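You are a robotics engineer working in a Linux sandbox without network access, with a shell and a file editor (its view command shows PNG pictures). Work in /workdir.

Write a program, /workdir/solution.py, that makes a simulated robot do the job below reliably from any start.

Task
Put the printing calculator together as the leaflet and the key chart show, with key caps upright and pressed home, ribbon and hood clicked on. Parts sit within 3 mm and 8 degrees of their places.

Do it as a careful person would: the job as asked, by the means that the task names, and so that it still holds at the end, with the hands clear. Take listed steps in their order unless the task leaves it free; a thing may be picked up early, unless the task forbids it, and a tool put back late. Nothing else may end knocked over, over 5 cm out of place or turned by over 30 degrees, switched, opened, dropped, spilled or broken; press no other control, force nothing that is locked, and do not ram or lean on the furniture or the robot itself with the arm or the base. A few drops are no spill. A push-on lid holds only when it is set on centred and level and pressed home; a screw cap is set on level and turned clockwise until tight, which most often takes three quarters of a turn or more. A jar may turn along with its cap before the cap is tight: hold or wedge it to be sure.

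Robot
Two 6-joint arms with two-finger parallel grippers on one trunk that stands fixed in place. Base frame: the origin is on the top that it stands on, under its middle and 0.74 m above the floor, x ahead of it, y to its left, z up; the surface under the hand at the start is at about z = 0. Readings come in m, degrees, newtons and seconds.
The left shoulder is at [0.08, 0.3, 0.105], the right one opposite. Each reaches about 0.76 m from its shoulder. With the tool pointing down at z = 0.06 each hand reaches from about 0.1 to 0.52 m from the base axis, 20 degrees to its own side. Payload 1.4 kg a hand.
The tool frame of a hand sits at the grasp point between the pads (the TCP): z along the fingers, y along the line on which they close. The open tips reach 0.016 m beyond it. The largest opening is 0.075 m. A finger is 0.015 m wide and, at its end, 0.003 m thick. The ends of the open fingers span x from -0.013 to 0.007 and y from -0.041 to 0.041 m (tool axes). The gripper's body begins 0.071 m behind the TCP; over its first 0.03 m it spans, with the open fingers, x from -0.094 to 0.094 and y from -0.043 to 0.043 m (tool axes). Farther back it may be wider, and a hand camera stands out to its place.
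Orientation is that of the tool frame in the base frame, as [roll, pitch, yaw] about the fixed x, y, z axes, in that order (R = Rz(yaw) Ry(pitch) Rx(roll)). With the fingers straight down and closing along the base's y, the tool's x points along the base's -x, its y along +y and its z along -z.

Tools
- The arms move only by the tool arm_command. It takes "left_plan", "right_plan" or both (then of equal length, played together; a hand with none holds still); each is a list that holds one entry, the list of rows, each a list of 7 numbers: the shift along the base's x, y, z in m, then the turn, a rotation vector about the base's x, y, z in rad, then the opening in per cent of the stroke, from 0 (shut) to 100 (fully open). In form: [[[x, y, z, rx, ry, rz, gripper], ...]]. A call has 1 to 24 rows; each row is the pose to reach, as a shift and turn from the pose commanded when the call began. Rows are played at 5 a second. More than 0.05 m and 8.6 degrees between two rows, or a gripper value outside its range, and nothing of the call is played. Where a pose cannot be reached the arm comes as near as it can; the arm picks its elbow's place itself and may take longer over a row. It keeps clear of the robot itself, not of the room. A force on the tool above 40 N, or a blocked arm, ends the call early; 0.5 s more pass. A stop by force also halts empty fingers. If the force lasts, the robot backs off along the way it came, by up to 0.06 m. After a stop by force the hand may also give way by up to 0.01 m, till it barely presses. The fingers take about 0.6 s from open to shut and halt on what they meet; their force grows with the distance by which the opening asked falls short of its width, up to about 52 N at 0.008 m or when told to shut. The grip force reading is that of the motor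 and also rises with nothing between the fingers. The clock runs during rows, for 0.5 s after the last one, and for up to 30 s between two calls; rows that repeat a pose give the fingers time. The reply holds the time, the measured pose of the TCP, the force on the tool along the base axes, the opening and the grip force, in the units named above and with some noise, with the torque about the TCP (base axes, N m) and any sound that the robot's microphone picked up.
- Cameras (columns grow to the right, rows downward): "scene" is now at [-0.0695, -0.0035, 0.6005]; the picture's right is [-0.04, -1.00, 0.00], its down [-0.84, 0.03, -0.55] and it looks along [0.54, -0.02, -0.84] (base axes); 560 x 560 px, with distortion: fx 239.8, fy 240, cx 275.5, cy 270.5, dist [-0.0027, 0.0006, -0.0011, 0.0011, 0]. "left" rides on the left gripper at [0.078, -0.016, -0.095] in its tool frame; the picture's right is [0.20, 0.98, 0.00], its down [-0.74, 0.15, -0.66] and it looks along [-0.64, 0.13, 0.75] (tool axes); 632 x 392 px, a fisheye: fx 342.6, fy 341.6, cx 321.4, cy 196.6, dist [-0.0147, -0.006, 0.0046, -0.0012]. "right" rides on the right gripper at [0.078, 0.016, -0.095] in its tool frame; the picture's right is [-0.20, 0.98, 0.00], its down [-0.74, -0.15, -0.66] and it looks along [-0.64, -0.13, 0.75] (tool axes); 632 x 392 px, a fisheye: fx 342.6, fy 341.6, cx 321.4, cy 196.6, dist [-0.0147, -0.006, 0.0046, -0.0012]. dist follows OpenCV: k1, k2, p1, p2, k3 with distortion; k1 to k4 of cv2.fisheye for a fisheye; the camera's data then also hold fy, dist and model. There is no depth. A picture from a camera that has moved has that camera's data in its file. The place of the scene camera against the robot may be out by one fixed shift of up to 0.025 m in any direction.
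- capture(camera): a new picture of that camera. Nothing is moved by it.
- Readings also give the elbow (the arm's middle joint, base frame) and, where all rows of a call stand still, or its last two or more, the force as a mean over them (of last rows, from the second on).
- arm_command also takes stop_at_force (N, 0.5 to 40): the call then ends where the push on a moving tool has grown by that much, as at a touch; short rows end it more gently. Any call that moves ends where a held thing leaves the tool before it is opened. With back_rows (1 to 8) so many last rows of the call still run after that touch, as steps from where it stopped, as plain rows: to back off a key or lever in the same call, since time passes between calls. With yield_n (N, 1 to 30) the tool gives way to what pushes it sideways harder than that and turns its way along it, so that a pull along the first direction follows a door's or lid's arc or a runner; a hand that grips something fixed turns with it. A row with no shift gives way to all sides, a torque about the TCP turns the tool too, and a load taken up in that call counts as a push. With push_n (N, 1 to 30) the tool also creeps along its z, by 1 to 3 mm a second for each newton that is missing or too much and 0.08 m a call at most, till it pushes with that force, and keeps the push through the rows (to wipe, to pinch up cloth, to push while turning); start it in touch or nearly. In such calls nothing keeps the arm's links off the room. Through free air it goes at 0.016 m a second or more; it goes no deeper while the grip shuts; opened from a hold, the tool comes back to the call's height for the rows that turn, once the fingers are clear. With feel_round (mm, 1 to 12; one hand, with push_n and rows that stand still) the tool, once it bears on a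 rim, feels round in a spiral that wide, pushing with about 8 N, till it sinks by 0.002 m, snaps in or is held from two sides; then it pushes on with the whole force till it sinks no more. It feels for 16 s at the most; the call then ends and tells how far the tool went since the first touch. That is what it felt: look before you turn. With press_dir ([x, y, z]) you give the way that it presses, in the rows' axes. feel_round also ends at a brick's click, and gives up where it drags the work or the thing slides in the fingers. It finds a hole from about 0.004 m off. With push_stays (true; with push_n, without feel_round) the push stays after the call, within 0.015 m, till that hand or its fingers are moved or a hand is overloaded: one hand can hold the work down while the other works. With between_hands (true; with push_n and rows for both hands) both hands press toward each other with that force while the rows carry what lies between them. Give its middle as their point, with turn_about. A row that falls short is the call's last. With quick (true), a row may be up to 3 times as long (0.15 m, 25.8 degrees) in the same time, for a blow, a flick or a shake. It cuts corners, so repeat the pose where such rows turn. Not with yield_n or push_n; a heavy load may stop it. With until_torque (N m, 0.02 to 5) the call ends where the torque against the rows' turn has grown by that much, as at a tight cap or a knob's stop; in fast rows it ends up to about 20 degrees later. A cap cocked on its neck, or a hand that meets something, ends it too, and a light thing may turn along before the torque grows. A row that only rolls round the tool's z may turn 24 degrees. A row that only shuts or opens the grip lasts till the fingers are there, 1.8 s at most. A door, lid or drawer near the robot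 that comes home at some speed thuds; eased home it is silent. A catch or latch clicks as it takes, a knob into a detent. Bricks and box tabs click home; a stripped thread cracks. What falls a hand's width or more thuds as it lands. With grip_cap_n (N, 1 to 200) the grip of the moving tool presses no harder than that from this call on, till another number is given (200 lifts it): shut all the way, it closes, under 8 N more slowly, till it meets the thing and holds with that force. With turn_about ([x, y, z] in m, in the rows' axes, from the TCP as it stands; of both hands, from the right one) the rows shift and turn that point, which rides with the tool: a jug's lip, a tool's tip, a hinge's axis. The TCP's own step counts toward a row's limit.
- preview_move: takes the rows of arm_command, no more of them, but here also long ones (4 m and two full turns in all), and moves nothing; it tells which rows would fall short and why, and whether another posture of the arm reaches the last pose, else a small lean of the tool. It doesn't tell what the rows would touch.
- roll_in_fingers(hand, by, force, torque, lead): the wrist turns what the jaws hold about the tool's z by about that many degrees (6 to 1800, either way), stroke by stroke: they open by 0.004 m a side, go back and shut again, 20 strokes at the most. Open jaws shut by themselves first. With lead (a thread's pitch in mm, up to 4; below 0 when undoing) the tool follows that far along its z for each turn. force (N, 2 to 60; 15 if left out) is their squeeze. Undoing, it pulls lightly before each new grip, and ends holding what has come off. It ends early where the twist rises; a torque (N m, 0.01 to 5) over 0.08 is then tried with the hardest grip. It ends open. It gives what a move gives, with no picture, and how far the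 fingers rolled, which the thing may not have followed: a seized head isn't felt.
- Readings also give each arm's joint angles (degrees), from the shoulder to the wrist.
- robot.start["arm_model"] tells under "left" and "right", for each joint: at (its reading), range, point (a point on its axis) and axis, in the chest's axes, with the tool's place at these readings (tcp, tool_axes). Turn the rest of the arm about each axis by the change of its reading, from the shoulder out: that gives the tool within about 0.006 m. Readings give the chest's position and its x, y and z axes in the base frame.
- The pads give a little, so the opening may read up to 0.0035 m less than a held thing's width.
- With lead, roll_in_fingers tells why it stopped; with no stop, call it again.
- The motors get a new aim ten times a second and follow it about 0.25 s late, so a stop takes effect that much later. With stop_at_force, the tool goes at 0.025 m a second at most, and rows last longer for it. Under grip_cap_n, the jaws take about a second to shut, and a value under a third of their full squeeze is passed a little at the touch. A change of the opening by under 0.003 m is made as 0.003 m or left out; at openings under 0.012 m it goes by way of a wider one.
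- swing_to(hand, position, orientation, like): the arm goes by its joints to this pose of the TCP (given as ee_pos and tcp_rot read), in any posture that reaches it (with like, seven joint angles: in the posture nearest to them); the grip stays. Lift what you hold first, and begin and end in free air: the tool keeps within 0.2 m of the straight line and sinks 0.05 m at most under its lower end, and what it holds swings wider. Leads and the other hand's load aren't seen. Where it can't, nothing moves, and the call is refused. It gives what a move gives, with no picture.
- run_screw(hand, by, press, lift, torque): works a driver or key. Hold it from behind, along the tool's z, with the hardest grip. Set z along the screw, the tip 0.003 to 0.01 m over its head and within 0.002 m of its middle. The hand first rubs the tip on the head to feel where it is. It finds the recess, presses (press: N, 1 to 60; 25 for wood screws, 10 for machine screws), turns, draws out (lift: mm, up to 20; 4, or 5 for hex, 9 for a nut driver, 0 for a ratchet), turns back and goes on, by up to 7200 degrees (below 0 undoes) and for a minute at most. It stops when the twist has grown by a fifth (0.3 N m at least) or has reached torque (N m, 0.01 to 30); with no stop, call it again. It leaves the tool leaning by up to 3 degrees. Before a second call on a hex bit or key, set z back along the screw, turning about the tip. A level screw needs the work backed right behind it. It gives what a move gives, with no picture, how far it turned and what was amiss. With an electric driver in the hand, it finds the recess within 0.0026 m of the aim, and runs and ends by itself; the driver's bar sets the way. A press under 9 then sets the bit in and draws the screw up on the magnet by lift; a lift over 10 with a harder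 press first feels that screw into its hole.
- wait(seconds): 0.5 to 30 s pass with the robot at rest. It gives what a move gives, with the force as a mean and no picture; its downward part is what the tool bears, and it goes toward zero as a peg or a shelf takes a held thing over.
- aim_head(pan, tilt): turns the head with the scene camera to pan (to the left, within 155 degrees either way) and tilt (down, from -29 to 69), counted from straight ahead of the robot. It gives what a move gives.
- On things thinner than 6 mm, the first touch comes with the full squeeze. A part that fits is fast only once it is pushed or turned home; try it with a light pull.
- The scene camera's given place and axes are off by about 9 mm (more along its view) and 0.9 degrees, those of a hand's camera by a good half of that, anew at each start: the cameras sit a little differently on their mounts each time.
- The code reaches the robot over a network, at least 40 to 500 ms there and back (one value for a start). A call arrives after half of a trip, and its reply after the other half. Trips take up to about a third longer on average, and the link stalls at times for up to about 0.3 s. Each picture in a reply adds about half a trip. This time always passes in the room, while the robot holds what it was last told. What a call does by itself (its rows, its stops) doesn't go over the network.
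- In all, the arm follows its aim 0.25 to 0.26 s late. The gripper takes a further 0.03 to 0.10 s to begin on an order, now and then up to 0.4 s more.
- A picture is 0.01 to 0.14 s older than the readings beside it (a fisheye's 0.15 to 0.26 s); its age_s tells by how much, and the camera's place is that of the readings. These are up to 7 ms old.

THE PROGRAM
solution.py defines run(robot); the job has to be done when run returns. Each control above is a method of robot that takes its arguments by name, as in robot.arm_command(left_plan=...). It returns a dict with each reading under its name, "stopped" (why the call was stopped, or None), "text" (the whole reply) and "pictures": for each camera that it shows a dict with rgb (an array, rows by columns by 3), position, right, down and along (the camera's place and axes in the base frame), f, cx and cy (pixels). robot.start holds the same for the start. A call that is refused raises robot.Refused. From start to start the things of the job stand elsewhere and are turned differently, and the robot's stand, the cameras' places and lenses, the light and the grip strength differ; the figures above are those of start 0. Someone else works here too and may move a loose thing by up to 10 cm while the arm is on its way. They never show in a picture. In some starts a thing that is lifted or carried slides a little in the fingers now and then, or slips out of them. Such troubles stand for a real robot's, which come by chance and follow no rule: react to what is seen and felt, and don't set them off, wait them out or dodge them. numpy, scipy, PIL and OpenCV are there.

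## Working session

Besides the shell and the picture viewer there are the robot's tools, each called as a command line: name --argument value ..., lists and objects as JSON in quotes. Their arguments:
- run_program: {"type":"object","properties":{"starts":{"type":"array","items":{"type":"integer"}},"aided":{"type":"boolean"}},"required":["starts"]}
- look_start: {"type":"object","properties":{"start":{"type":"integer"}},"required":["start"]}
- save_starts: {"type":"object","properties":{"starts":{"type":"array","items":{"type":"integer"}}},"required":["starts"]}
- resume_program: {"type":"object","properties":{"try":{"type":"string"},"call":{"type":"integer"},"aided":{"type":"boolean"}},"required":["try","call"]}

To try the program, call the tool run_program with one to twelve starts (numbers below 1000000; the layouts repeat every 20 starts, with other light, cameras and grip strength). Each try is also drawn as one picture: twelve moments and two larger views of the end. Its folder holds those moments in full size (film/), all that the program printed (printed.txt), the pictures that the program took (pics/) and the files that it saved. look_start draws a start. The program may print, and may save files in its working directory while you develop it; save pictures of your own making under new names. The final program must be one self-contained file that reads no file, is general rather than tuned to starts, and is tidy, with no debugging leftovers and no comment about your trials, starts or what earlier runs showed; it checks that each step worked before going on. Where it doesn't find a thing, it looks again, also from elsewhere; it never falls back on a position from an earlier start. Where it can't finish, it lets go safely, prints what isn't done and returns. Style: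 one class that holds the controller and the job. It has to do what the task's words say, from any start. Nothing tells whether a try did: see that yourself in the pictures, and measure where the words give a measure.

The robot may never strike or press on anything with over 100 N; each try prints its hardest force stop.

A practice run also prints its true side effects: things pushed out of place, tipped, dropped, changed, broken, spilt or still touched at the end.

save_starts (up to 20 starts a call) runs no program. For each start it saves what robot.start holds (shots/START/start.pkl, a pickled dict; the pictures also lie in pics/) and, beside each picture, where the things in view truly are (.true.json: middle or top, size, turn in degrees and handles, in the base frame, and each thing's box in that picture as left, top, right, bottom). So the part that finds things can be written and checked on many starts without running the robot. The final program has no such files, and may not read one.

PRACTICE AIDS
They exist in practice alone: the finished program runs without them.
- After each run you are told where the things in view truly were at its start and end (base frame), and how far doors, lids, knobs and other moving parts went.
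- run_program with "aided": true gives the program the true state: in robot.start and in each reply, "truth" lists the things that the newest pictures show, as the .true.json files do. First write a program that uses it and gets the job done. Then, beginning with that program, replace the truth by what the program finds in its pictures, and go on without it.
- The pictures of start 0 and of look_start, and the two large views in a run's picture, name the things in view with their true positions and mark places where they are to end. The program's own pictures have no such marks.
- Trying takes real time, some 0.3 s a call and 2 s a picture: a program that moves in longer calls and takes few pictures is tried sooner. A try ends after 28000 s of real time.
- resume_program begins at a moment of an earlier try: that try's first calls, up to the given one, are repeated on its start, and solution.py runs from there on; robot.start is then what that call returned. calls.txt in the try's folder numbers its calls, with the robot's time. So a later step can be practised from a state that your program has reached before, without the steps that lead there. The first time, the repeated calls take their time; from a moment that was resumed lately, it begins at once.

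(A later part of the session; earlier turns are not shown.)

```bash
cd /workdir; ls; wc -l src/*.py; cat tools/mk.sh; cat tools/lg.py; cat tools/ed.py
```

```text
__pycache__
pics
runs
scratch
shots
solution.py
src
start0
tools
  169 src/a_geometry.py
  202 src/b_vision.py
  218 src/c_shapes.py
  251 src/d_spot.py
  788 src/e_job.py
 1628 total
#!/bin/bash
cd /workdir; for f in src/*.py; do cat $f; [ $f != src/e_job.py ] && printf '\n\n'; done > solution.py; [ $# -gt 0 ] && cat scratch/dev.py "$@" >> solution.py; python -m py_compile solution.py
import sys,pickle,glob,functools; sys.path.insert(0,'/workdir'); sys.path.insert(0,'/workdir/tools')
from solution import *; from mont import mont
@functools.lru_cache(None)
def load(run):
    d=pickle.load(open(glob.glob(f'/workdir/runs/{run}/log.pkl')[0],'rb')); d['by']={e[0]:e for e in d['log']}; d['run']=run; return d
def runs(pat): return [p.split('/')[-2] for p in sorted(glob.glob(f'/workdir/runs/{pat}/log.pkl'),key=lambda p:(p.split('/')[-2][:3],int(p.split('start')[-1].split('/')[0])))]
def raw(d,n): return list(d['by'][n][3]['pictures'].values())[0]
def restore(d,m):
    v=view_of(raw(d,m['n'])); vars(v).update({k:x for k,x in m.items()}); v.hiding=[(hand_model(m['opening']),m['eye'])]; return v
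def bright(rgb): return np.ascontiguousarray((255*(np.clip(rgb[:,:,::-1],0,255)/255.)**.75).astype('u1'))
def truth(d,n):
    """true poses (calculator frame) from an aided reply"""
    t0={x['name'].split()[0]:x for x in d['start']['truth']}; o=np.array(t0['ribbon']['centre'][:2])*1000+[10,285]
    return {NAMES[t['name'].split()[0]]:shifted(*(np.array(t['centre'][:2])*1000-o),np.mean(t['foot_top_z'])*1000)@turned(z=t['yaw']+90) for t in (d['by'][n][3]['truth'] if n else d['start']['truth']) if t['name'].split()[0] in NAMES and 'tray' not in t['name']}
def label(im,s): cv2.putText(im,s,(4,14),0,0.5,(0,255,255),1); return im
def sub(f,a,b,n=1):
    f='/workdir/src/'+[x for x in __import__('os').listdir('/workdir/src') if x.startswith(f)][0] if len(f)==1 else f
    s=open(f).read(); assert a in s,(f,a); open(f,'w').write(s.replace(a,b) if n==0 else s.replace(a,b,n))
```

```bash
cd /workdir; sed -n 1,420p src/e_job.py
```

```text
# ---------------------------------------------------------------- the job

ATTEMPTS = 12
TRAVEL_HEIGHT = 130.0
SEARCH_VIEWS = [(x, y) for x in (-100, 30, -40, -170) for y in (240, -240, 130, -130, 360, -360, 0)]
REST_SPOTS = grid(spread(60, 30) - 15, spread(45, 30), [0])  # from a tray's middle
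QUARTERS = (0, 90, -90, 180)
DOWN = np.array([0.0, 0.0, -1.0, 0.0, 0.0, 0.0])


class Setback(Exception):
    """A step did not work."""


class CalculatorAssembly:
    """Finds the calculator and its loose parts with the cameras and fits the parts one by one."""

    def __init__(self, robot):
        self.robot, self.readings = robot, robot.start
        self.calculator, self.surroundings, self.rim = calculator_model(), room_model(), rim_model()
        self.parts, self.trays = parts_in_order(), {}
        self.world, self.room, self.sightings = np.eye(4), None, []
        self.scene_frame, self.scene_views = None, []
        self.oriented = self.clicked = False
        self.arms = [Record(hand=hand, side=side, grip=WIDEST, held=None, parked=False, eye=None,
                            chain=chain_of(robot.start['arm_model'][hand], np.array(robot.start['chest position'])),
                            error=np.zeros(len(ERROR_SPREAD)), doubt=np.diag(ERROR_SPREAD ** 2))
                     for hand, side in (('left', 1), ('right', -1))]

    # ------------------------------------------------------------ what is known

    def opening(self, arm):
        return self.readings[arm.hand + '_opening'] * 1000

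    def joints(self, arm):
        return np.radians(self.readings[arm.hand + '_joint angles'])[JOINTS]

    def reading(self, arm):
        """The tool's pose in the base frame, as the motors tell it."""
        position = np.array(self.readings[arm.hand + '_ee_pos']) * 1000
        return shifted(*position) @ turned(*self.readings[arm.hand + '_tcp_rot'])

    def tool(self, arm):
        """Where the tool is believed to be."""
        return inv(self.world) @ stepped(self.reading(arm), error_basis(arm.chain, self.joints(arm)) @ arm.error)

    def aim_for(self, arm, goal):
        """The reading at which the tool will be at the goal, with the joint angles and the room that they leave."""
        joints, _ = solve_joints(arm.chain, self.world @ goal)
        aim = stepped(self.world @ goal, -error_basis(arm.chain, joints) @ arm.error)
        joints, room = solve_joints(arm.chain, aim, joints)
        return Record(pose=aim, joints=joints, room=room)

    def nearer_arm(self, x, y):
        return self.arms[0 if apply(self.world, [x, y, 0])[1] > 0 else 1]

    def outward(self, arm, T):
        """The level direction from the arm's shoulder to a pose."""
        return unit((T[:3, 3] - apply(inv(self.world), arm.chain.points[0])) * [1, 1, 0])

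    def leaning(self, arm, T, degrees):
        """T turned so that what pointed down points that much away from the arm's shoulder."""
        return stepped(T, np.r_[0, 0, 0, np.radians(degrees) * np.cross(self.outward(arm, T), UP)])

    def fitted_parts(self, frame=np.eye(4)):
        return [(part.model, frame @ part.seat) for part in self.parts if part.fitted]

    def fixed_things(self):
        return [(self.surroundings, self.room), (self.calculator, np.eye(4))] + self.fitted_parts()

    def obstacles(self):
        loose = [(seen.shape.model, seen.pose) for seen in self.sightings if seen.best > 0.7]
        return self.fixed_things() + loose + [(self.rim, self.room @ T) for T in self.trays.values()]

    # ------------------------------------------------------------ motion

    def rows(self, arm, steps):
        rows = [[*map(float, step[:3] / 1000), *map(float, step[3:]), arm.grip / WIDEST * 100] for step in steps]
        return {arm.hand + '_plan': [rows]}

    def command(self, arm, steps):
        """Plays steps from the pose last commanded, and attends to what is heard and felt meanwhile."""
        self.readings = self.robot.arm_command(**self.rows(arm, steps))
        arm.parked, hold, text = False, arm.held, self.readings['text']
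        if 'snap' in text or 'pop' in text:
            self.clicked = text.rfind('snap') > text.rfind('pop')
        if hold and self.opening(arm) < hold.width - 5:
            arm.held, hold.part.last_seen = None, self.tool(arm) @ hold.in_hand
            raise Setback(f'{hold.part.name} has slipped out of the fingers')
        if self.readings['stopped']:
            raise Setback(self.readings['stopped'])

    def set_grip(self, arm, opening):
        arm.grip = min(opening, WIDEST)
        self.command(arm, [np.zeros(6)] * 4)

    def move(self, arm, *goals, pace=35.0):
        """Takes the tool along straight lines through the goals."""
        path = [self.reading(arm)]
        for goal in goals:
            path += line(path[-1], self.aim_for(arm, goal).pose, pace)
        for first in range(0, len(path) - 1, 23):
            steps = [step_between(path[first], T) for T in path[first + 1:first + 24]]
            self.command(arm, steps + steps[-1:])
            distance, angle = gap_between(self.reading(arm), stepped(path[first], steps[-1]))
            if 'out of reach' in self.readings['text'] and (distance > 20 or angle > 5):
                raise Setback(f'the {arm.hand} hand fell short')

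    def halfway(self, arm, start, end):
        """The pose between two others; a wide turn goes round the way that the joints allow."""
        middle = stepped(start, step_between(start, end) / 2)
        first, last = self.aim_for(arm, start).joints, self.aim_for(arm, end).joints
        if gap_between(start, end)[1] > 120 or np.degrees(abs(last - first)[-1]) > 120:
            middle[:3, :3] = (inv(self.world) @ forward(arm.chain, (first + last) / 2)[0])[:3, :3]
        return middle

    def within_reach(self, arm, goal):
        """The goal, leaning outward as far as the wrist needs to get there; or None."""
        goals = (self.leaning(arm, goal, lean) for lean in range(0, 45, 4))
        return next((T for T in goals if self.aim_for(arm, T).room > 5), None)

    def route(self, arm, goal):
        """Poses that lead up, across above everything on the table, and down to the goal."""
        start, end = (shifted(z=max(0, TRAVEL_HEIGHT - T[2, 3])) @ T for T in (self.tool(arm), goal))
        tops = [self.within_reach(arm, T) for T in (start, self.halfway(arm, start, end), end)]
        return [T for T in tops if T is not None] + [goal]

    def travel(self, arm, goal):
        self.move(arm, *self.route(arm, goal))

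    def low_route(self, arm, goal, lane):
        """Poses that take a held part across in front of a lane's x, no higher than it must go."""
        hold, start, scene = arm.held, self.tool(arm), self.obstacles()
        points = np.vstack([hand_points(hold.width), apply(hold.in_hand, hold.shape.model.points)])
        tallest = max([2 * p.half[2] for p in self.parts if not p.fitted and p is not hold.part] + [8])

        def lift_over(T):
            least = max(0, TRAY_FLOOR + tallest + 10 - apply(T, points)[:, 2].min())
            lifts = least + np.arange(0, 100, 5)
            return next((h for h in lifts if clearance(apply(T, points) + h * UP, scene) > 9), lifts[-1])

        corners = [shifted(x=min(0, lane - (T @ hold.in_hand)[0, 3]), z=min(0, start[2, 3] - T[2, 3])) @ T
                   for T in (self.halfway(arm, start, goal), goal)]
        path = [start] + [T for a, b in zip([start] + corners, corners + [goal]) for T in line(a, b, 20)]
        lifts = [lift_over(T) for T in path]
        path = [shifted(z=max(lifts[max(0, k - 1):k + 2])) @ T for k, T in enumerate(path)]
        return [T for T in (self.within_reach(arm, T) for T in path) if T is not None] + [goal]

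    def carry(self, arm, goal):
        """Takes a held part where a fall would do least harm: low, and along its lane as far as the arm can."""
        for lane in arm.held.part.lane + np.array([0, 30, 60, np.inf]):
            goals = self.low_route(arm, goal, lane)
            if self.can_pass(arm, [shifted(x=-8) @ T for T in goals]):
                break
        self.move(arm, *goals, pace=25)

    def can_pass(self, arm, goals):
        """Whether the arm gets through the goals without meeting the robot's own body."""
        steps = [step_between(self.reading(arm), self.aim_for(arm, T).pose) for T in goals]
        return not any('fall short' in self.robot.preview_move(**self.rows(arm, steps[first:first + 24]))['text']
                       for first in range(0, len(steps), 24))

    def can_go(self, arm, goal):
        """Whether the arm gets to the goal from above, and a little nearer."""
        self.make_way_for(arm)
        nearer = shifted(*-6 * self.outward(arm, goal)) @ goal
        return self.can_pass(arm, self.route(arm, shifted(z=40) @ goal) + [nearer])

    def rise(self, arm, height):
        self.move(arm, shifted(z=height) @ self.tool(arm), pace=12)

    def slide(self, arm, step):
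        self.command(arm, [step * share for share in np.linspace(0.1, 1, 12)] + [step])

    def creep(self, arm, step, lift):
        """A small exact step: it ends by way of a lift, where a fading wiggle takes the stiction out of the joints."""
        wiggle = forward(arm.chain, self.joints(arm))[1] @ np.radians([1.2, 0, 0, 0, 1.5, 1.5])
        top, goal = step - lift * DOWN, stepped(self.reading(arm), step)
        steps = [-0.7 * max(top[2], 0) * DOWN]
        steps += [top + wiggle * share for share in (1, 1, -0.8, -0.8, 0.6, 0.6, -0.4, -0.4, 0.25, 0.25, -0.12)]
        self.command(arm, steps + [step - lift * share * DOWN for share in np.linspace(0.9, 0, 11) ** 1.3] + [step])
        if 'out of reach' in self.readings['text']:
            self.slide(arm, step_between(self.reading(arm), goal))

    def push_down(self, arm, force):
        """Pushes straight down and eases off again: each soft joint is wound up by just its share of the load."""
        joints = self.joints(arm)
        T, J = forward(arm.chain, joints)
        windup = J.T @ (force * DOWN) / JOINT_STIFFNESS
        shares = (0.2, 0.4, 0.6, 0.8, 0.9, 1, 1, 1, 1, 0.75, 0.5, 0.25, 0, 0)
        self.command(arm, [step_between(T, forward(arm.chain, joints + share * windup)[0]) for share in shares])

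    def park(self, arm):
        if not arm.parked:
            self.travel(arm, inv(self.world) @ shifted(260, 420 * arm.side, 150) @ downward(lean=10))
            arm.parked = True

    def make_way_for(self, arm):
        for other in self.arms:
            if other is not arm:
                self.park(other)

    # ------------------------------------------------------------ seeing

    def picture(self, camera):
        return view_of(self.robot.capture(camera=camera)['pictures'][camera])

    def look(self, arm):
        """A picture from the hand, with the calculator's frame and the fingers placed in the camera."""
        view = self.picture(arm.hand)
        view.frame = arm.eye @ inv(self.tool(arm))
        view.hiding = [(hand_model(self.opening(arm)), arm.eye)]
        return view

    def find_calculator(self):
        """Places the calculator's frame roughly, from the scene camera."""
        for arm in self.arms:
            self.park(arm)
        for tilt in (57, 50, 64):
            self.robot.aim_head(pan=0, tilt=tilt)
            view = self.picture('scene')
            ahead = inv(view.read) @ shifted(350)
            starts = [T for yaw in spread(30, 6) for T in search(view, self.calculator, ahead @ turned(z=yaw), around(
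                ahead, spread(150, 6), spread(240, 6), yaw=[yaw]), count=2, blur=1.5)]
            found = best_of(fit(view, self.calculator, T, self.fitted_parts(T), (40, 40, 15, 0.004, 0.004, 0.1), (5, 3))
                            for T in starts)
            if found.share > 0.55:
                self.move_frame(inv(self.world) @ view.read @ found.pose)
                self.room = np.eye(4) if self.room is None else self.room
                self.scene_frame, self.scene_views = found.pose, self.scene_views or [view]
                return
        raise Setback('the calculator is not to be seen')

    def move_frame(self, T):
        """Lets the calculator's frame follow the calculator, which is found at T."""
        T = shifted(*T[:2, 3]) @ turned(z=heading(T))
        self.world, self.room = self.world @ T, None if self.room is None else inv(T) @ self.room
        for sighting in self.sightings:
            sighting.pose = inv(T) @ sighting.pose

    def calibrate_eye(self, arm):
        """Finds how the hand's camera sits on its mount, from the fingers in its picture."""
        nominal = inv(camera_mount(arm.side))
        shifts = twists(grid(spread(21, 1.5), spread(21, 1.5), spread(20, 4), [0], [0], [0])) @ nominal
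        view, opening = view_of(self.robot.start['pictures'][arm.hand]), self.robot.start[arm.hand + '_opening'] * 1000
        for height in (150, 120, 90, None):
            hand = hand_model(opening)
            found = best_of(fit(view, hand, T, slack=(6, 6, 6, 0.01, 0.01, 0.01), prior=nominal, reaches=(8, 4, 3))
                            for T in search(view, hand, nominal, shifts, blur=3))
            if found.share > 0.6:
                arm.eye = found.pose
                return
            if height:
                self.travel(arm, shifted(-60, 240 * arm.side, height) @ downward(lean=20))
                view, opening = self.picture(arm.hand), self.opening(arm)
        raise Setback(f'the {arm.hand} camera does not show the fingers')

    def register(self, view, doubt=8):
        """Lines the view's frame up with the calculator, if it shows; a big correction needs a good match."""
        hiding, wide = view.hiding + self.fitted_parts(view.frame), doubt > 10
        shifts = spread(doubt, 3 if wide else 2)
        guesses = around(view.frame, shifts, shifts, *((spread(12, 6), spread(2, 2)) if wide else ()))
        found = best_of(fit(view, self.calculator, T, view.hiding + self.fitted_parts(T), reaches=(8, 5, 3))
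                        for T in search(view, self.calculator, view.frame, guesses, hiding, 6 if wide else 2, 2.5))
        distance, angle = gap_between(inv(view.frame), inv(found.pose))
        share, count = (0.35, 80) if distance < 5.5 and angle < 2 else (0.55, 150)
        if found.share < share or found.count < count:
            return False
        view.frame = found.pose
        return True

    def learn(self, arm, view):
        """Learns the arm's errors from a registered view, and less from an unlikely one.

        A jump along the table means that the calculator has moved.
        """
        tool = inv(view.frame) @ arm.eye
        jump = step_between(self.tool(arm), tool)
        if self.oriented and abs(jump[2]) < 5 and (norm(jump[:2]) > 8 or abs(np.degrees(jump[5])) > 2.5):
            self.move_frame(self.tool(arm) @ inv(tool))
        H, noise = error_basis(arm.chain, self.joints(arm)), np.diag(np.repeat([0.8, 0.003], 3) ** 2)
        surprise, doubt = step_between(self.reading(arm), self.world @ tool) - H @ arm.error, H @ arm.doubt @ H.T
        noise *= max(1, surprise @ np.linalg.solve(doubt + noise, surprise) / 12) ** 2
        gain = arm.doubt @ H.T @ np.linalg.inv(doubt + noise)
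        arm.error, arm.doubt = arm.error + gain @ surprise, arm.doubt - gain @ H @ arm.doubt

    def look_near(self, arm):
        """A picture from the hand that is lined up with the calculator if the hand is near it."""
        view, (x, y) = self.look(arm), self.tool(arm)[:2, 3]
        if abs(x) < 150 and abs(y) < 125 and self.register(view):
            self.learn(arm, view)
        view.room = view.frame @ self.room
        view.hiding += [(self.calculator, view.frame), *self.fitted_parts(view.frame)]
        return view

    def calibrate_arm(self, arm):
        """Looks at the calculator from several sides to learn where the hand truly is."""
        seen, arm.doubt = 0, np.diag(ERROR_SPREAD ** 2)
        for x, y, yaw in ((-80, 70, 0), (-40, 0, 0), (-50, 40, -80), (-110, 30, -20), (-60, 110, -50), (-100, 0, 0)):
            goal = self.within_reach(arm, shifted(x, y * arm.side, TRAVEL_HEIGHT) @ downward(yaw * arm.side))
            if goal is not None and seen < 3:
                self.travel(arm, goal)
                view = self.look(arm)
                if self.register(view, 10 if seen else 54):
                    self.learn(arm, view)
                    seen += 1
        if seen < 2:
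            raise Setback(f'the {arm.hand} hand does not see the calculator')

    def orient(self):
        """Finds the calculator, tunes both arms to it and looks over the trays."""
        self.sightings = []
        self.find_calculator()
        for arm in self.arms:
            self.make_way_for(arm)
            if arm.eye is None:
                self.calibrate_eye(arm)
            self.set_grip(arm, WIDEST)
            self.calibrate_arm(arm)
            self.look_over_tray(arm.side)
        self.oriented = True

    def look_over_tray(self, side):
        """Notes the parts on the tray at one side of the calculator, and where its rim runs."""
        front = next(filter(None, (self.survey(x, 240 * side) for x in (-100, -85, -70, -55))), None)
        for view in filter(None, (self.survey(30, 240 * side), front)):
            tray = tray_near(view, self.room @ shifted(y=240 * side))
            if tray is not None:
                self.trays[side] = inv(self.room) @ tray

    # ------------------------------------------------------------ finding the parts

    def scan(self, view, expected=()):
        """Notes the loose parts that stand upright in a picture, and returns these sightings."""
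        fresh = sightings_in(view, [part for part in self.parts if not part.fitted], expected)
        self.sightings = distinct(fresh + self.sightings)
        return fresh

    def survey(self, x, y):
        """Scans the table from above a place, with the fingers shut; returns the view if a hand gets there."""
        arm = self.nearer_arm(x, y)
        goal = self.within_reach(arm, shifted(x, y, TRAVEL_HEIGHT) @ downward())
        if goal is None or x > apply(self.room, [BOARD_FOOT, y, 0])[0] - 60 or not self.can_go(arm, goal):
            return None
        arm.grip = 0
        self.travel(arm, goal)
        view = self.look_near(arm)
        self.scan(view)
        return view

    def likeliest(self, part):
        """The sighting that may best be the part, if any may."""
        def odds(s):
            return s.trust - 4 * (s.best - s.matches[part.name][0])
        return max((s for s in self.sightings if part.name in s.matches and odds(s) > 0.2), key=odds, default=None)

    def forget(self, T, reach=10):
        self.sightings = [sighting for sighting in self.sightings if gap_between(sighting.pose, T)[0] > reach]

    def upright(self, part, sighting):
        """The part's pose in a sighting; of the turns that look alike, the one next to its turn on the calculator."""
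        yaw = heading(sighting.pose) + sighting.matches[part.name][1]
        return shifted(*sighting.pose[:3, 3]) @ turned(z=(yaw + 45) % part.symmetry - 45)

    def hover_over(self, hold):
        self.make_way_for(hold.arm)
        hold.part.tried.append((hold.arm.hand, hold.grasp))
        hold.arm.grip = min(hold.width + hold.spare, WIDEST)
        self.travel(hold.arm, shifted(z=30 + hold.shape.half[2]) @ hold.source @ hold.grasp)
        return self.look_near(hold.arm)

    def check_sighting(self, part, sighting):
        """Brings an open hand above a sighting; returns the hold if it is the part indeed.

        Where there seems to be no room for the hand, the things round the part are to be looked at afresh.
        """
        self.forget(sighting.pose)
        source = part.last_seen = self.upright(part, sighting)
        hold = self.plan_fitting(part, source) or self.plan_setting_down(part, part, source)
        if hold is None:
            self.forget(source, 120)
            return None
        for seen in self.scan(self.hover_over(hold), [sighting]):
            if reads_as(seen, part) and seen.best > 0.62:
                hold.source = self.upright(part, seen)
                distance, angle = gap_between(source, hold.source)
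                if distance < 8 and angle < 12:
                    self.forget(seen.pose)
                    return hold
        return None

    def views_of(self, place):
        """Pictures of a place from two sides, from close by."""
        views, scene, arm = [], self.obstacles(), self.nearer_arm(*place[:2])
        for yaws in ((0, 20, -20), (-75, 75, -50, 50), (50, -50)):
            goals = (self.leaning(arm, shifted(*place), lean) @ shifted(z=height) @ downward(yaw * arm.side, 10)
                     for lean, yaw, height in grid((0, -10, 12, 24, 36), yaws, (60, 85, 110)))
            goal = next((T for T in goals if len(views) < 2 and self.aim_for(arm, T).room > 5
                         and clearance(apply(T, hand_points(0)), scene) > 10 and self.can_go(arm, T)), None)
            if goal is not None:
                arm.grip = 0
                self.travel(arm, goal)
                views.append(self.look_near(arm))
        return views

    def suspects(self, part):
        """Runs of places where the part may have got to: what is new to the scene camera, and where it has been."""
        for arm in self.arms:
            self.park(arm)
        view, scene, last = self.picture('scene'), self.fixed_things(), part.last_seen[:3, 3]
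        view.frame = self.scene_frame
        found = [(score, resting_places(inv(view.frame)[:3, 3], sight, part, scene))
                 for score, sight in novelties(view, self.scene_views, part)]
        for place in [last] + [apply(self.room, [*spot, 0]) for spot in part.home]:
            if all(norm(places[:, :2] - place[:2], axis=1).min() > 6 for _, places in found):
                found.append((0.1, resting_places(place + 100 * UP, -UP, part, scene)))
        found.sort(key=lambda new: norm(new[1][0][:2] - last[:2]) / 400 - new[0])
        return [places for _, places in found if norm(places[0][:2] - last[:2]) < (350 if part.rolls else 220)][:5]

    def check_suspect(self, part, places):
```

```bash
cd /workdir; sed -n 420,790p src/e_job.py
```

```text
    def check_suspect(self, part, places):
        """Takes a close look at something that may be the part, tumbled; returns a hold to set it down better."""
        views = self.views_of(places.mean(0) + (part.half.max() - 8) * UP)
        if len(views) < 2:
            return None
        found = tumbled_pose(views, part, places)
        upward = (found.pose @ found.shape.turn)[2]
        tilted = abs(upward[1]) > 0.1 if part.rolls else 0.7 < upward[2] < 0.99
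        standing = [seen for view in views for seen in self.scan(view, [Record(pose=found.pose, shape=part)])
                    if seen.best > (0.7 if seen.shape.marks else 0.62) and gap_between(seen.pose, found.pose)[0] < 8
                    and not (tilted and reads_as(seen, part))]
        if standing or found.share < 0.62 or clearance(found.pose[None, :3, 3], self.fixed_things()) < 2.5:
            return None
        self.forget(found.pose)
        hold = self.plan_setting_down(part, found.shape, found.pose)
        if hold:
            self.hover_over(hold)
        return hold

    def follow_sightings(self, part):
        for _ in range(3):
            sighting = self.likeliest(part)
            yield sighting and self.check_sighting(part, sighting)

    def search_for(self, part):
        """Looks for the part ever more widely, and yields what each look comes to: a hold, or None."""
        if not part.disturbed:
            yield from self.follow_sightings(part)
        for places in self.suspects(part) if part.last_seen is not None else ():
            yield self.check_suspect(part, places)
            yield from self.follow_sightings(part)
        for place in sorted(SEARCH_VIEWS, key=lambda place: part.last_seen is not None
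                            and norm(part.last_seen[:2, 3] - place)):
            self.survey(*place)
            yield from self.follow_sightings(part)

    def approach(self, part):
        """Finds the part, wherever and however it lies, and returns a hold with the open hand above it."""
        for hold in filter(None, self.search_for(part)):
            return hold
        part.searches, self.oriented = part.searches + 1, False
        raise Setback(f'{part.name} is not to be found within reach')

    # ------------------------------------------------------------ planning

    def ease(self, arm, T, above=45):
        """A score for how easily the arm gets to a tool pose from above."""
        room = min(self.aim_for(arm, shifted(z=height) @ T).room for height in (0, above))
        return min(room, 10) / 2 if room > 2 else -np.inf

    def holds_on(self, part, shape, source, yaws, leans, tips):
        """The ways in which either arm may take a part, or its stand-in, with its camera in sight of it."""
        scene = self.obstacles()
        for grasp, width, awkward in grasps_on(shape, yaws, leans, tips):
            T = source @ grasp
            free, spare = max((freedom(T, (width - 2, width + spare / 2, width + spare), scene) + spare / 3, spare)
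                              for spare in (24, 16, 10))
            for arm in self.arms if T[2, 2] < -0.78 and np.isfinite(free) else ():
                sight_line = np.linspace((T @ inv(arm.eye))[:3, 3], source[:3, 3], 12)[:-1]
                again = sum(hand == arm.hand and gap_between(grasp, tried)[1] < 8 for hand, tried in part.tried)
                merit = free + self.ease(arm, T) - awkward - 4 * again + 2 * (arm.side * source[1, 3] > 0)
                if np.isfinite(merit) and clearance(sight_line, scene) > 2:
                    yield Record(part=part, shape=shape, arm=arm, source=source, grasp=grasp, width=width,
                                 spare=spare, merit=merit, slid=False)

    def best_hold(self, holds):
        """Of holds with their targets, the first one that keeps clear of the robot's body; or None."""
        return next((hold for hold in islice(holds, 60)
                     if all(self.can_go(hold.arm, T @ hold.grasp) for T in (hold.source, hold.target))), None)

    def plan_fitting(self, part, source):
        """A hold that suits both where the part stands and its seat."""
        yaws, scene = (90, -90) if part.rolls else QUARTERS, self.obstacles()
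        holds = list(self.holds_on(part, part, source, yaws, (0, 5, 10, 20, 30), [part.tips, part.tips + 2]))
        for hold in holds:
            hold.target, T = part.seat, part.seat @ hold.grasp
            hold.merit += self.ease(hold.arm, T, part.hover + 25) + freedom(T, (hold.width - 2, hold.width + 7), scene)
        return self.best_hold(by_merit(holds))

    def find_room(self, hold):
        """Moves the hold's target to a spot on a tray that has room for the part and the hand, if there is one."""
        part, scene = hold.part, self.obstacles()
        others = np.vstack([apply(T, model.points) for model, T in scene])
        spots = sorted((spot for T in self.trays.values() for spot in apply(T, REST_SPOTS)[:, :2]),
                       key=lambda spot: norm(apply(self.room, [*spot, 0]) - hold.source[:3, 3]))
        spots = part.home + spots if part.half.max() > 26 else spots
        targets = (shifted(*apply(self.room, [*spot, TRAY_FLOOR])) @ hold.target for spot in spots)
        for target in islice((T for T in targets if clearance(others, [(hold.shape.model, T)], 25) > 17), 12):
            T = target @ hold.grasp
            if self.ease(hold.arm, T) > 2 and freedom(T, (hold.width, hold.width + 24), scene) > 6:
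                hold.target = target
                return True
        return False

    def plan_setting_down(self, part, shape, source):
        """A hold that brings the part to a free spot on a tray, and nearer to upright and straight than it is."""
        plans, (grasp_lean, end_lean) = [], (96, 48) if part.rolls else (48, 36)
        for hold in self.holds_on(part, shape, source, QUARTERS, spread(grasp_lean, 12), [part.tips, part.tips + 4]):
            for turn in grid((0, 90, -90), spread(end_lean, 12)):
                target = pose((downward(*turn) @ inv(hold.grasp))[:3, :3])
                target[2, 3] = -apply(target, shape.model.solids[0].corners)[:, 2].min()
                plans.append(Record(**{**vars(hold), 'target': target, 'merit': hold.merit - work_left(shape, target)}))
        return self.best_hold(filter(self.find_room, by_merit(plans)[:500]))

    # ------------------------------------------------------------ picking up and setting down

    def reach_down(self, arm, goal, pace):
        push = self.readings[arm.hand + '_ft_force'][2]
        self.move(arm, goal, pace=pace)
        if self.readings[arm.hand + '_ft_force'][2] > max(push, 0) + 9:
            raise Setback(f'the {arm.hand} hand has come down on something')

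    def straddle(self, hold):
        """Lowers the open fingers round the part and centres them by sight; returns what they still miss by."""
        arm, part, shape, source = hold.arm, hold.part, hold.shape, hold.source
        self.reach_down(arm, shifted(z=2 * shape.half[2] + 4) @ source @ hold.grasp, 12)
        for tolerance in (1, 1.3, 1.6, 2):
            self.reach_down(arm, source @ hold.grasp, 8)
            view = self.look(arm)
            guess = view.frame @ hold.source
            found = locate(view, shape, guess, poses_near(guess, 7), (1.5, 1.5, 1.5, 0.01, 0.01, 0.2))
            if found.share < 0.6 and min(found.share, found.match) < 0.4 or misread(view, shape, found, self.parts):
                raise Setback(f'{part.name} does not lie between the fingers')
            source = inv(view.frame) @ found.pose
            miss = untwist(inv(self.tool(arm)) @ source @ hold.grasp)
            if (np.abs(miss) < tolerance * np.array([2.2, 4, 1.8, 1, 1, 0.08])).all():
                hold.source = source
                return miss
        raise Setback(f'the fingers do not get round {part.name}')

    def pick_up(self, hold):
        arm, part, shape = hold.arm, hold.part, hold.shape
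        if not part.disturbed:
            self.scene_views[1:] = [self.picture('scene')]
            part.home = [(inv(self.room) @ hold.source)[:2, 3]]
        part.last_seen, part.disturbed, self.clicked = hold.source, True, False
        try:
            miss = self.straddle(hold)
        except Setback:
            self.rise(arm, 40)
            raise
        hold.in_hand = shifted(z=-part.rides) @ twist(miss * [1, 0, 1, 0, 1, 0]) @ inv(hold.grasp)
        self.set_grip(arm, 0)
        if abs(self.opening(arm) - hold.width + 1) > (3 if hold.target is part.seat else 5):
            self.let_go(hold)
            raise Setback(f'{part.name} is askew between the fingers')
        arm.held, gripped = hold, self.opening(arm)
        self.rise(arm, max(20, shape.half[2] + 4))
        if part.rolls and self.opening(arm) < gripped - 0.6:
            self.rise(arm, -10)
            self.let_go(hold)
            raise Setback(f'{part.name} is sliding out of the fingers')

    def let_go(self, hold):
        self.command(hold.arm, [-4 * DOWN] * 3)
        hold.arm.held = None
        self.set_grip(hold.arm, max(hold.width, self.opening(hold.arm)) + 9)
        self.rise(hold.arm, 35)

    def lower_and_let_go(self, hold, goal):
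        self.move(hold.arm, goal, pace=5)
        hold.part.last_seen = goal @ hold.in_hand
        self.let_go(hold)

    def set_down(self, hold):
        goal = hold.target @ inv(hold.in_hand)
        self.carry(hold.arm, shifted(z=20) @ goal)
        self.lower_and_let_go(hold, shifted(z=-3) @ goal)

    def put_back(self, hold):
        """Takes a part that may hang anyhow in the fingers high over everything, back to where it stood."""
        goal = hold.source @ hold.grasp
        self.travel(hold.arm, shifted(z=25) @ goal)
        self.lower_and_let_go(hold, goal)

    def set_down_here(self, hold):
        """Lowers the part onto whatever lies under it, and lets go."""
        here, scene = self.tool(hold.arm), self.obstacles()
        points = np.vstack([hand_points(hold.width), apply(hold.in_hand, hold.shape.model.points)])
        goals = (shifted(z=-depth) @ here for depth in range(0, 600, 2))
        self.lower_and_let_go(hold, next(T for T in goals if clearance(apply(T, points), scene) < 1))

    # ------------------------------------------------------------ fitting

    def held_pose(self, hold, view):
        """The held part's pose in the camera. A picture tells its bearing well, but hardly its distance."""
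        eye, part = hold.arm.eye, hold.part
        expected = eye @ hold.in_hand
        sight = unit(expected[:3, 3]) @ expected[:3, :3]
        slack = np.diag(np.repeat([4, 0.03], 3) ** 2)
        slack[:3, :3] -= (4 ** 2 - 0.3 ** 2) * np.outer(sight, sight)
        found = locate(view, part, expected, eye @ around(np.eye(4), spread(4, 1)) @ hold.in_hand, slack)
        if found.share + found.match < 1.1 or gap_between(expected, found.pose)[0] > 2:
            depths = spread(9, 1) * max(1, part.half[2] / 12)
            slides = twists(grid(spread(6, 2), [0], depths, [0], np.radians(spread(30, 6)), [0]))
            guesses = eye @ shifted(*PAD) @ slides @ shifted(*-PAD) @ hold.in_hand
            slid = locate(view, part, expected, guesses, (1, 1, 5, 0.1, 0.1, 0.05))
            if slid.share + slid.match > max(1, found.share + found.match - 0.1):
                found, hold.in_hand, hold.slid = slid, inv(eye) @ slid.pose, True
        if found.share + found.match < 1:
            raise Setback(f'{part.name} does not sit squarely between the fingers')
        return found.pose

    def watch(self, hold, guided=False):
        """A view with the poses of the tool and of the held part against the calculator.

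        Once the part is between its guides, the arm's readings will do if too little of the calculator shows.
        """
        view = self.look(hold.arm)
        held = self.held_pose(hold, view)
        view.hiding.append((hold.part.model, held))
        if not (self.register(view) or guided or self.register(view, 30)):
            self.oriented = False
            raise Setback('the calculator is not where it was')
        view.hiding.pop()
        view.tool, view.part = inv(view.frame) @ hold.arm.eye, inv(view.frame) @ held
        return view

    def feel_depth(self, hold, view):
        """The part stands on its mount's rim: that known height tells how far from the camera it really is."""
        sight = unit((view.part - inv(view.frame))[:3, 3])
        farther = np.clip((hold.part.seat[2, 3] + hold.part.entry - view.part[2, 3]) / sight[2], -4, 4)
        view.part = shifted(*farther * sight) @ view.part
        hold.in_hand, hold.slid = inv(view.tool) @ view.part, False

    def set_on(self, hold):
        """Lines the part up over its mount, lowers it and presses; where it lands on the rim, it tries again."""
        arm, part = hold.arm, hold.part

        def step_to(height):
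            return step_between(view.tool, shifted(z=height) @ part.seat @ inv(view.part) @ view.tool)

        def offset():
            return (view.part - part.seat)[:3, 3]

        self.carry(arm, shifted(z=part.hover + 12) @ part.seat @ inv(hold.in_hand))
        view, level, stalls = self.watch(hold), None, 0
        self.learn(arm, view)
        for attempt in range(14):
            miss = norm(offset()[:2])
            lowering = level is not None or attempt > 0 and miss < 2
            target = (part.gate or -5) if lowering else part.hover
            step = step_to(target) * np.where(DOWN, 1, 1 if miss > 3 else 0.8)
            if level is not None:
                step[2] = target - level
            self.creep(arm, step, part.hover + 10 - target)
            view, level = self.watch(hold), target if lowering else None
            if lowering and part.gate and offset()[2] < part.gate + 4:
                self.slide(arm, step_to(-5))
                view, level = self.watch(hold, guided=True), -5
            if (self.clicked or lowering and offset()[2] < 0.6 * part.entry) and self.press_home(arm, part):
                return
            if lowering and offset()[2] < 0.4 * part.entry and not hold.slid:
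                stalls += 1
            elif lowering and not part.gate:
                self.feel_depth(hold, view)
            if stalls > 1:
                return
        raise Setback(f'{part.name} does not go onto its mount')

    def press_home(self, arm, part):
        for force in (part.press, part.press + 8) if part.press else ():
            self.push_down(arm, force)
            if self.clicked:
                break
        return self.clicked or not part.press

    def press_with_tips(self, hold):
        """Presses on top of a part that stands on its mount, with the fingers shut."""
        arm, part = hold.arm, hold.part
        goal = part.seat @ pose(hold.grasp[:3, :3], part.half[2] * UP) @ shifted(*-TIP)
        self.set_grip(arm, 0)
        self.move(arm, shifted(z=12) @ goal, pace=8)
        self.look_near(arm)
        self.creep(arm, step_between(self.tool(arm), shifted(z=-4) @ goal), 20)
        self.press_home(arm, part)
        self.rise(arm, 35)

    def sits_right(self, view, part):
        seat = view.frame @ part.seat
        view = Record(**{**vars(view), 'hiding': [thing for thing in view.hiding if thing[0] is not part.model]})
        found = locate(view, part, seat, poses_near(seat, 4), (3, 3, 1, 0.03, 0.03, 0.1))
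        distance, angle = gap_between(seat, found.pose)
        return (found.share + found.match > 0.9 and distance < 3 and angle < 8
                and not misread(view, part, found, self.parts))

    def is_in_place(self, part, views):
        """Whether the part shows on its seat, in these views or else from close by."""
        return (any(self.sits_right(view, part) for view in views)
                or any(self.sits_right(view, part) for view in self.views_of(part.seat[:3, 3])))

    def fit_part(self, hold):
        """Puts the held part on, lets go of it, and makes sure that it has clicked and sits as it should."""
        part = hold.part
        try:
            self.set_on(hold)
        except Setback:
            dropped_on = hold.arm.held is None and norm((part.last_seen - part.seat)[:2, 3]) < 8
            if not (self.clicked or dropped_on):
                raise
        part.last_seen = part.seat
        self.let_go(hold)
        seated = self.is_in_place(part, [self.look_near(hold.arm)])
        if seated and part.press and not self.clicked:
            self.travel(hold.arm, shifted(z=35) @ part.seat @ hold.grasp)
            self.press_with_tips(hold)
            seated = self.clicked and self.is_in_place(part, [self.look_near(hold.arm)])
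        part.fitted = seated

    # ------------------------------------------------------------ the whole job

    def attempt(self, step, *arguments):
        """Takes a step that may fail."""
        try:
            step(*arguments)
        except (Setback, self.robot.Refused) as setback:
            print('setback:', setback)

    def free_hands(self):
        for hold in [arm.held for arm in self.arms if arm.held]:
            self.attempt(self.put_back, hold)
            if hold.arm.held:
                self.set_down_here(hold)

    def install(self, part):
        """Fetches the part and fits it; where no hold suits its seat, it is set down in a better posture instead."""
        self.free_hands()
        if not self.oriented:
            self.orient()
        hold = self.approach(part)
        self.pick_up(hold)
        if hold.target is part.seat:
            self.fit_part(hold)
        else:
            self.set_down(hold)

    def inspect(self):
        """Looks the calculator over once more; the ribbon is out of sight under the hood."""
        views = self.views_of(np.array([-50.0, 0.0, 60.0]))
        for part in self.parts[1:]:
            if not self.is_in_place(part, views):
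                part.fitted, part.last_seen = False, part.seat

    def fit_all(self):
        """Fits the parts in their order; before every fourth go at a part, the robot takes its bearings afresh."""
        for part in self.parts:
            for count in range(ATTEMPTS):
                if not part.fitted and part.searches < 2:
                    self.oriented &= count % 4 < 3
                    self.attempt(self.install, part)
            if not part.fitted:
                raise Setback(f'{part.name} could not be fitted')

    def work(self):
        self.fit_all()
        self.attempt(self.inspect)
        self.fit_all()

    def assemble(self):
        self.attempt(self.work)
        self.attempt(self.free_hands)
        for arm in self.arms:
            self.attempt(self.park, arm)
        missing = [part.name for part in self.parts if not part.fitted]
        print('not done, still to be fitted: ' + ' '.join(missing) if missing else 'the calculator is put together')


def run(robot):
    CalculatorAssembly(robot).assemble()
```

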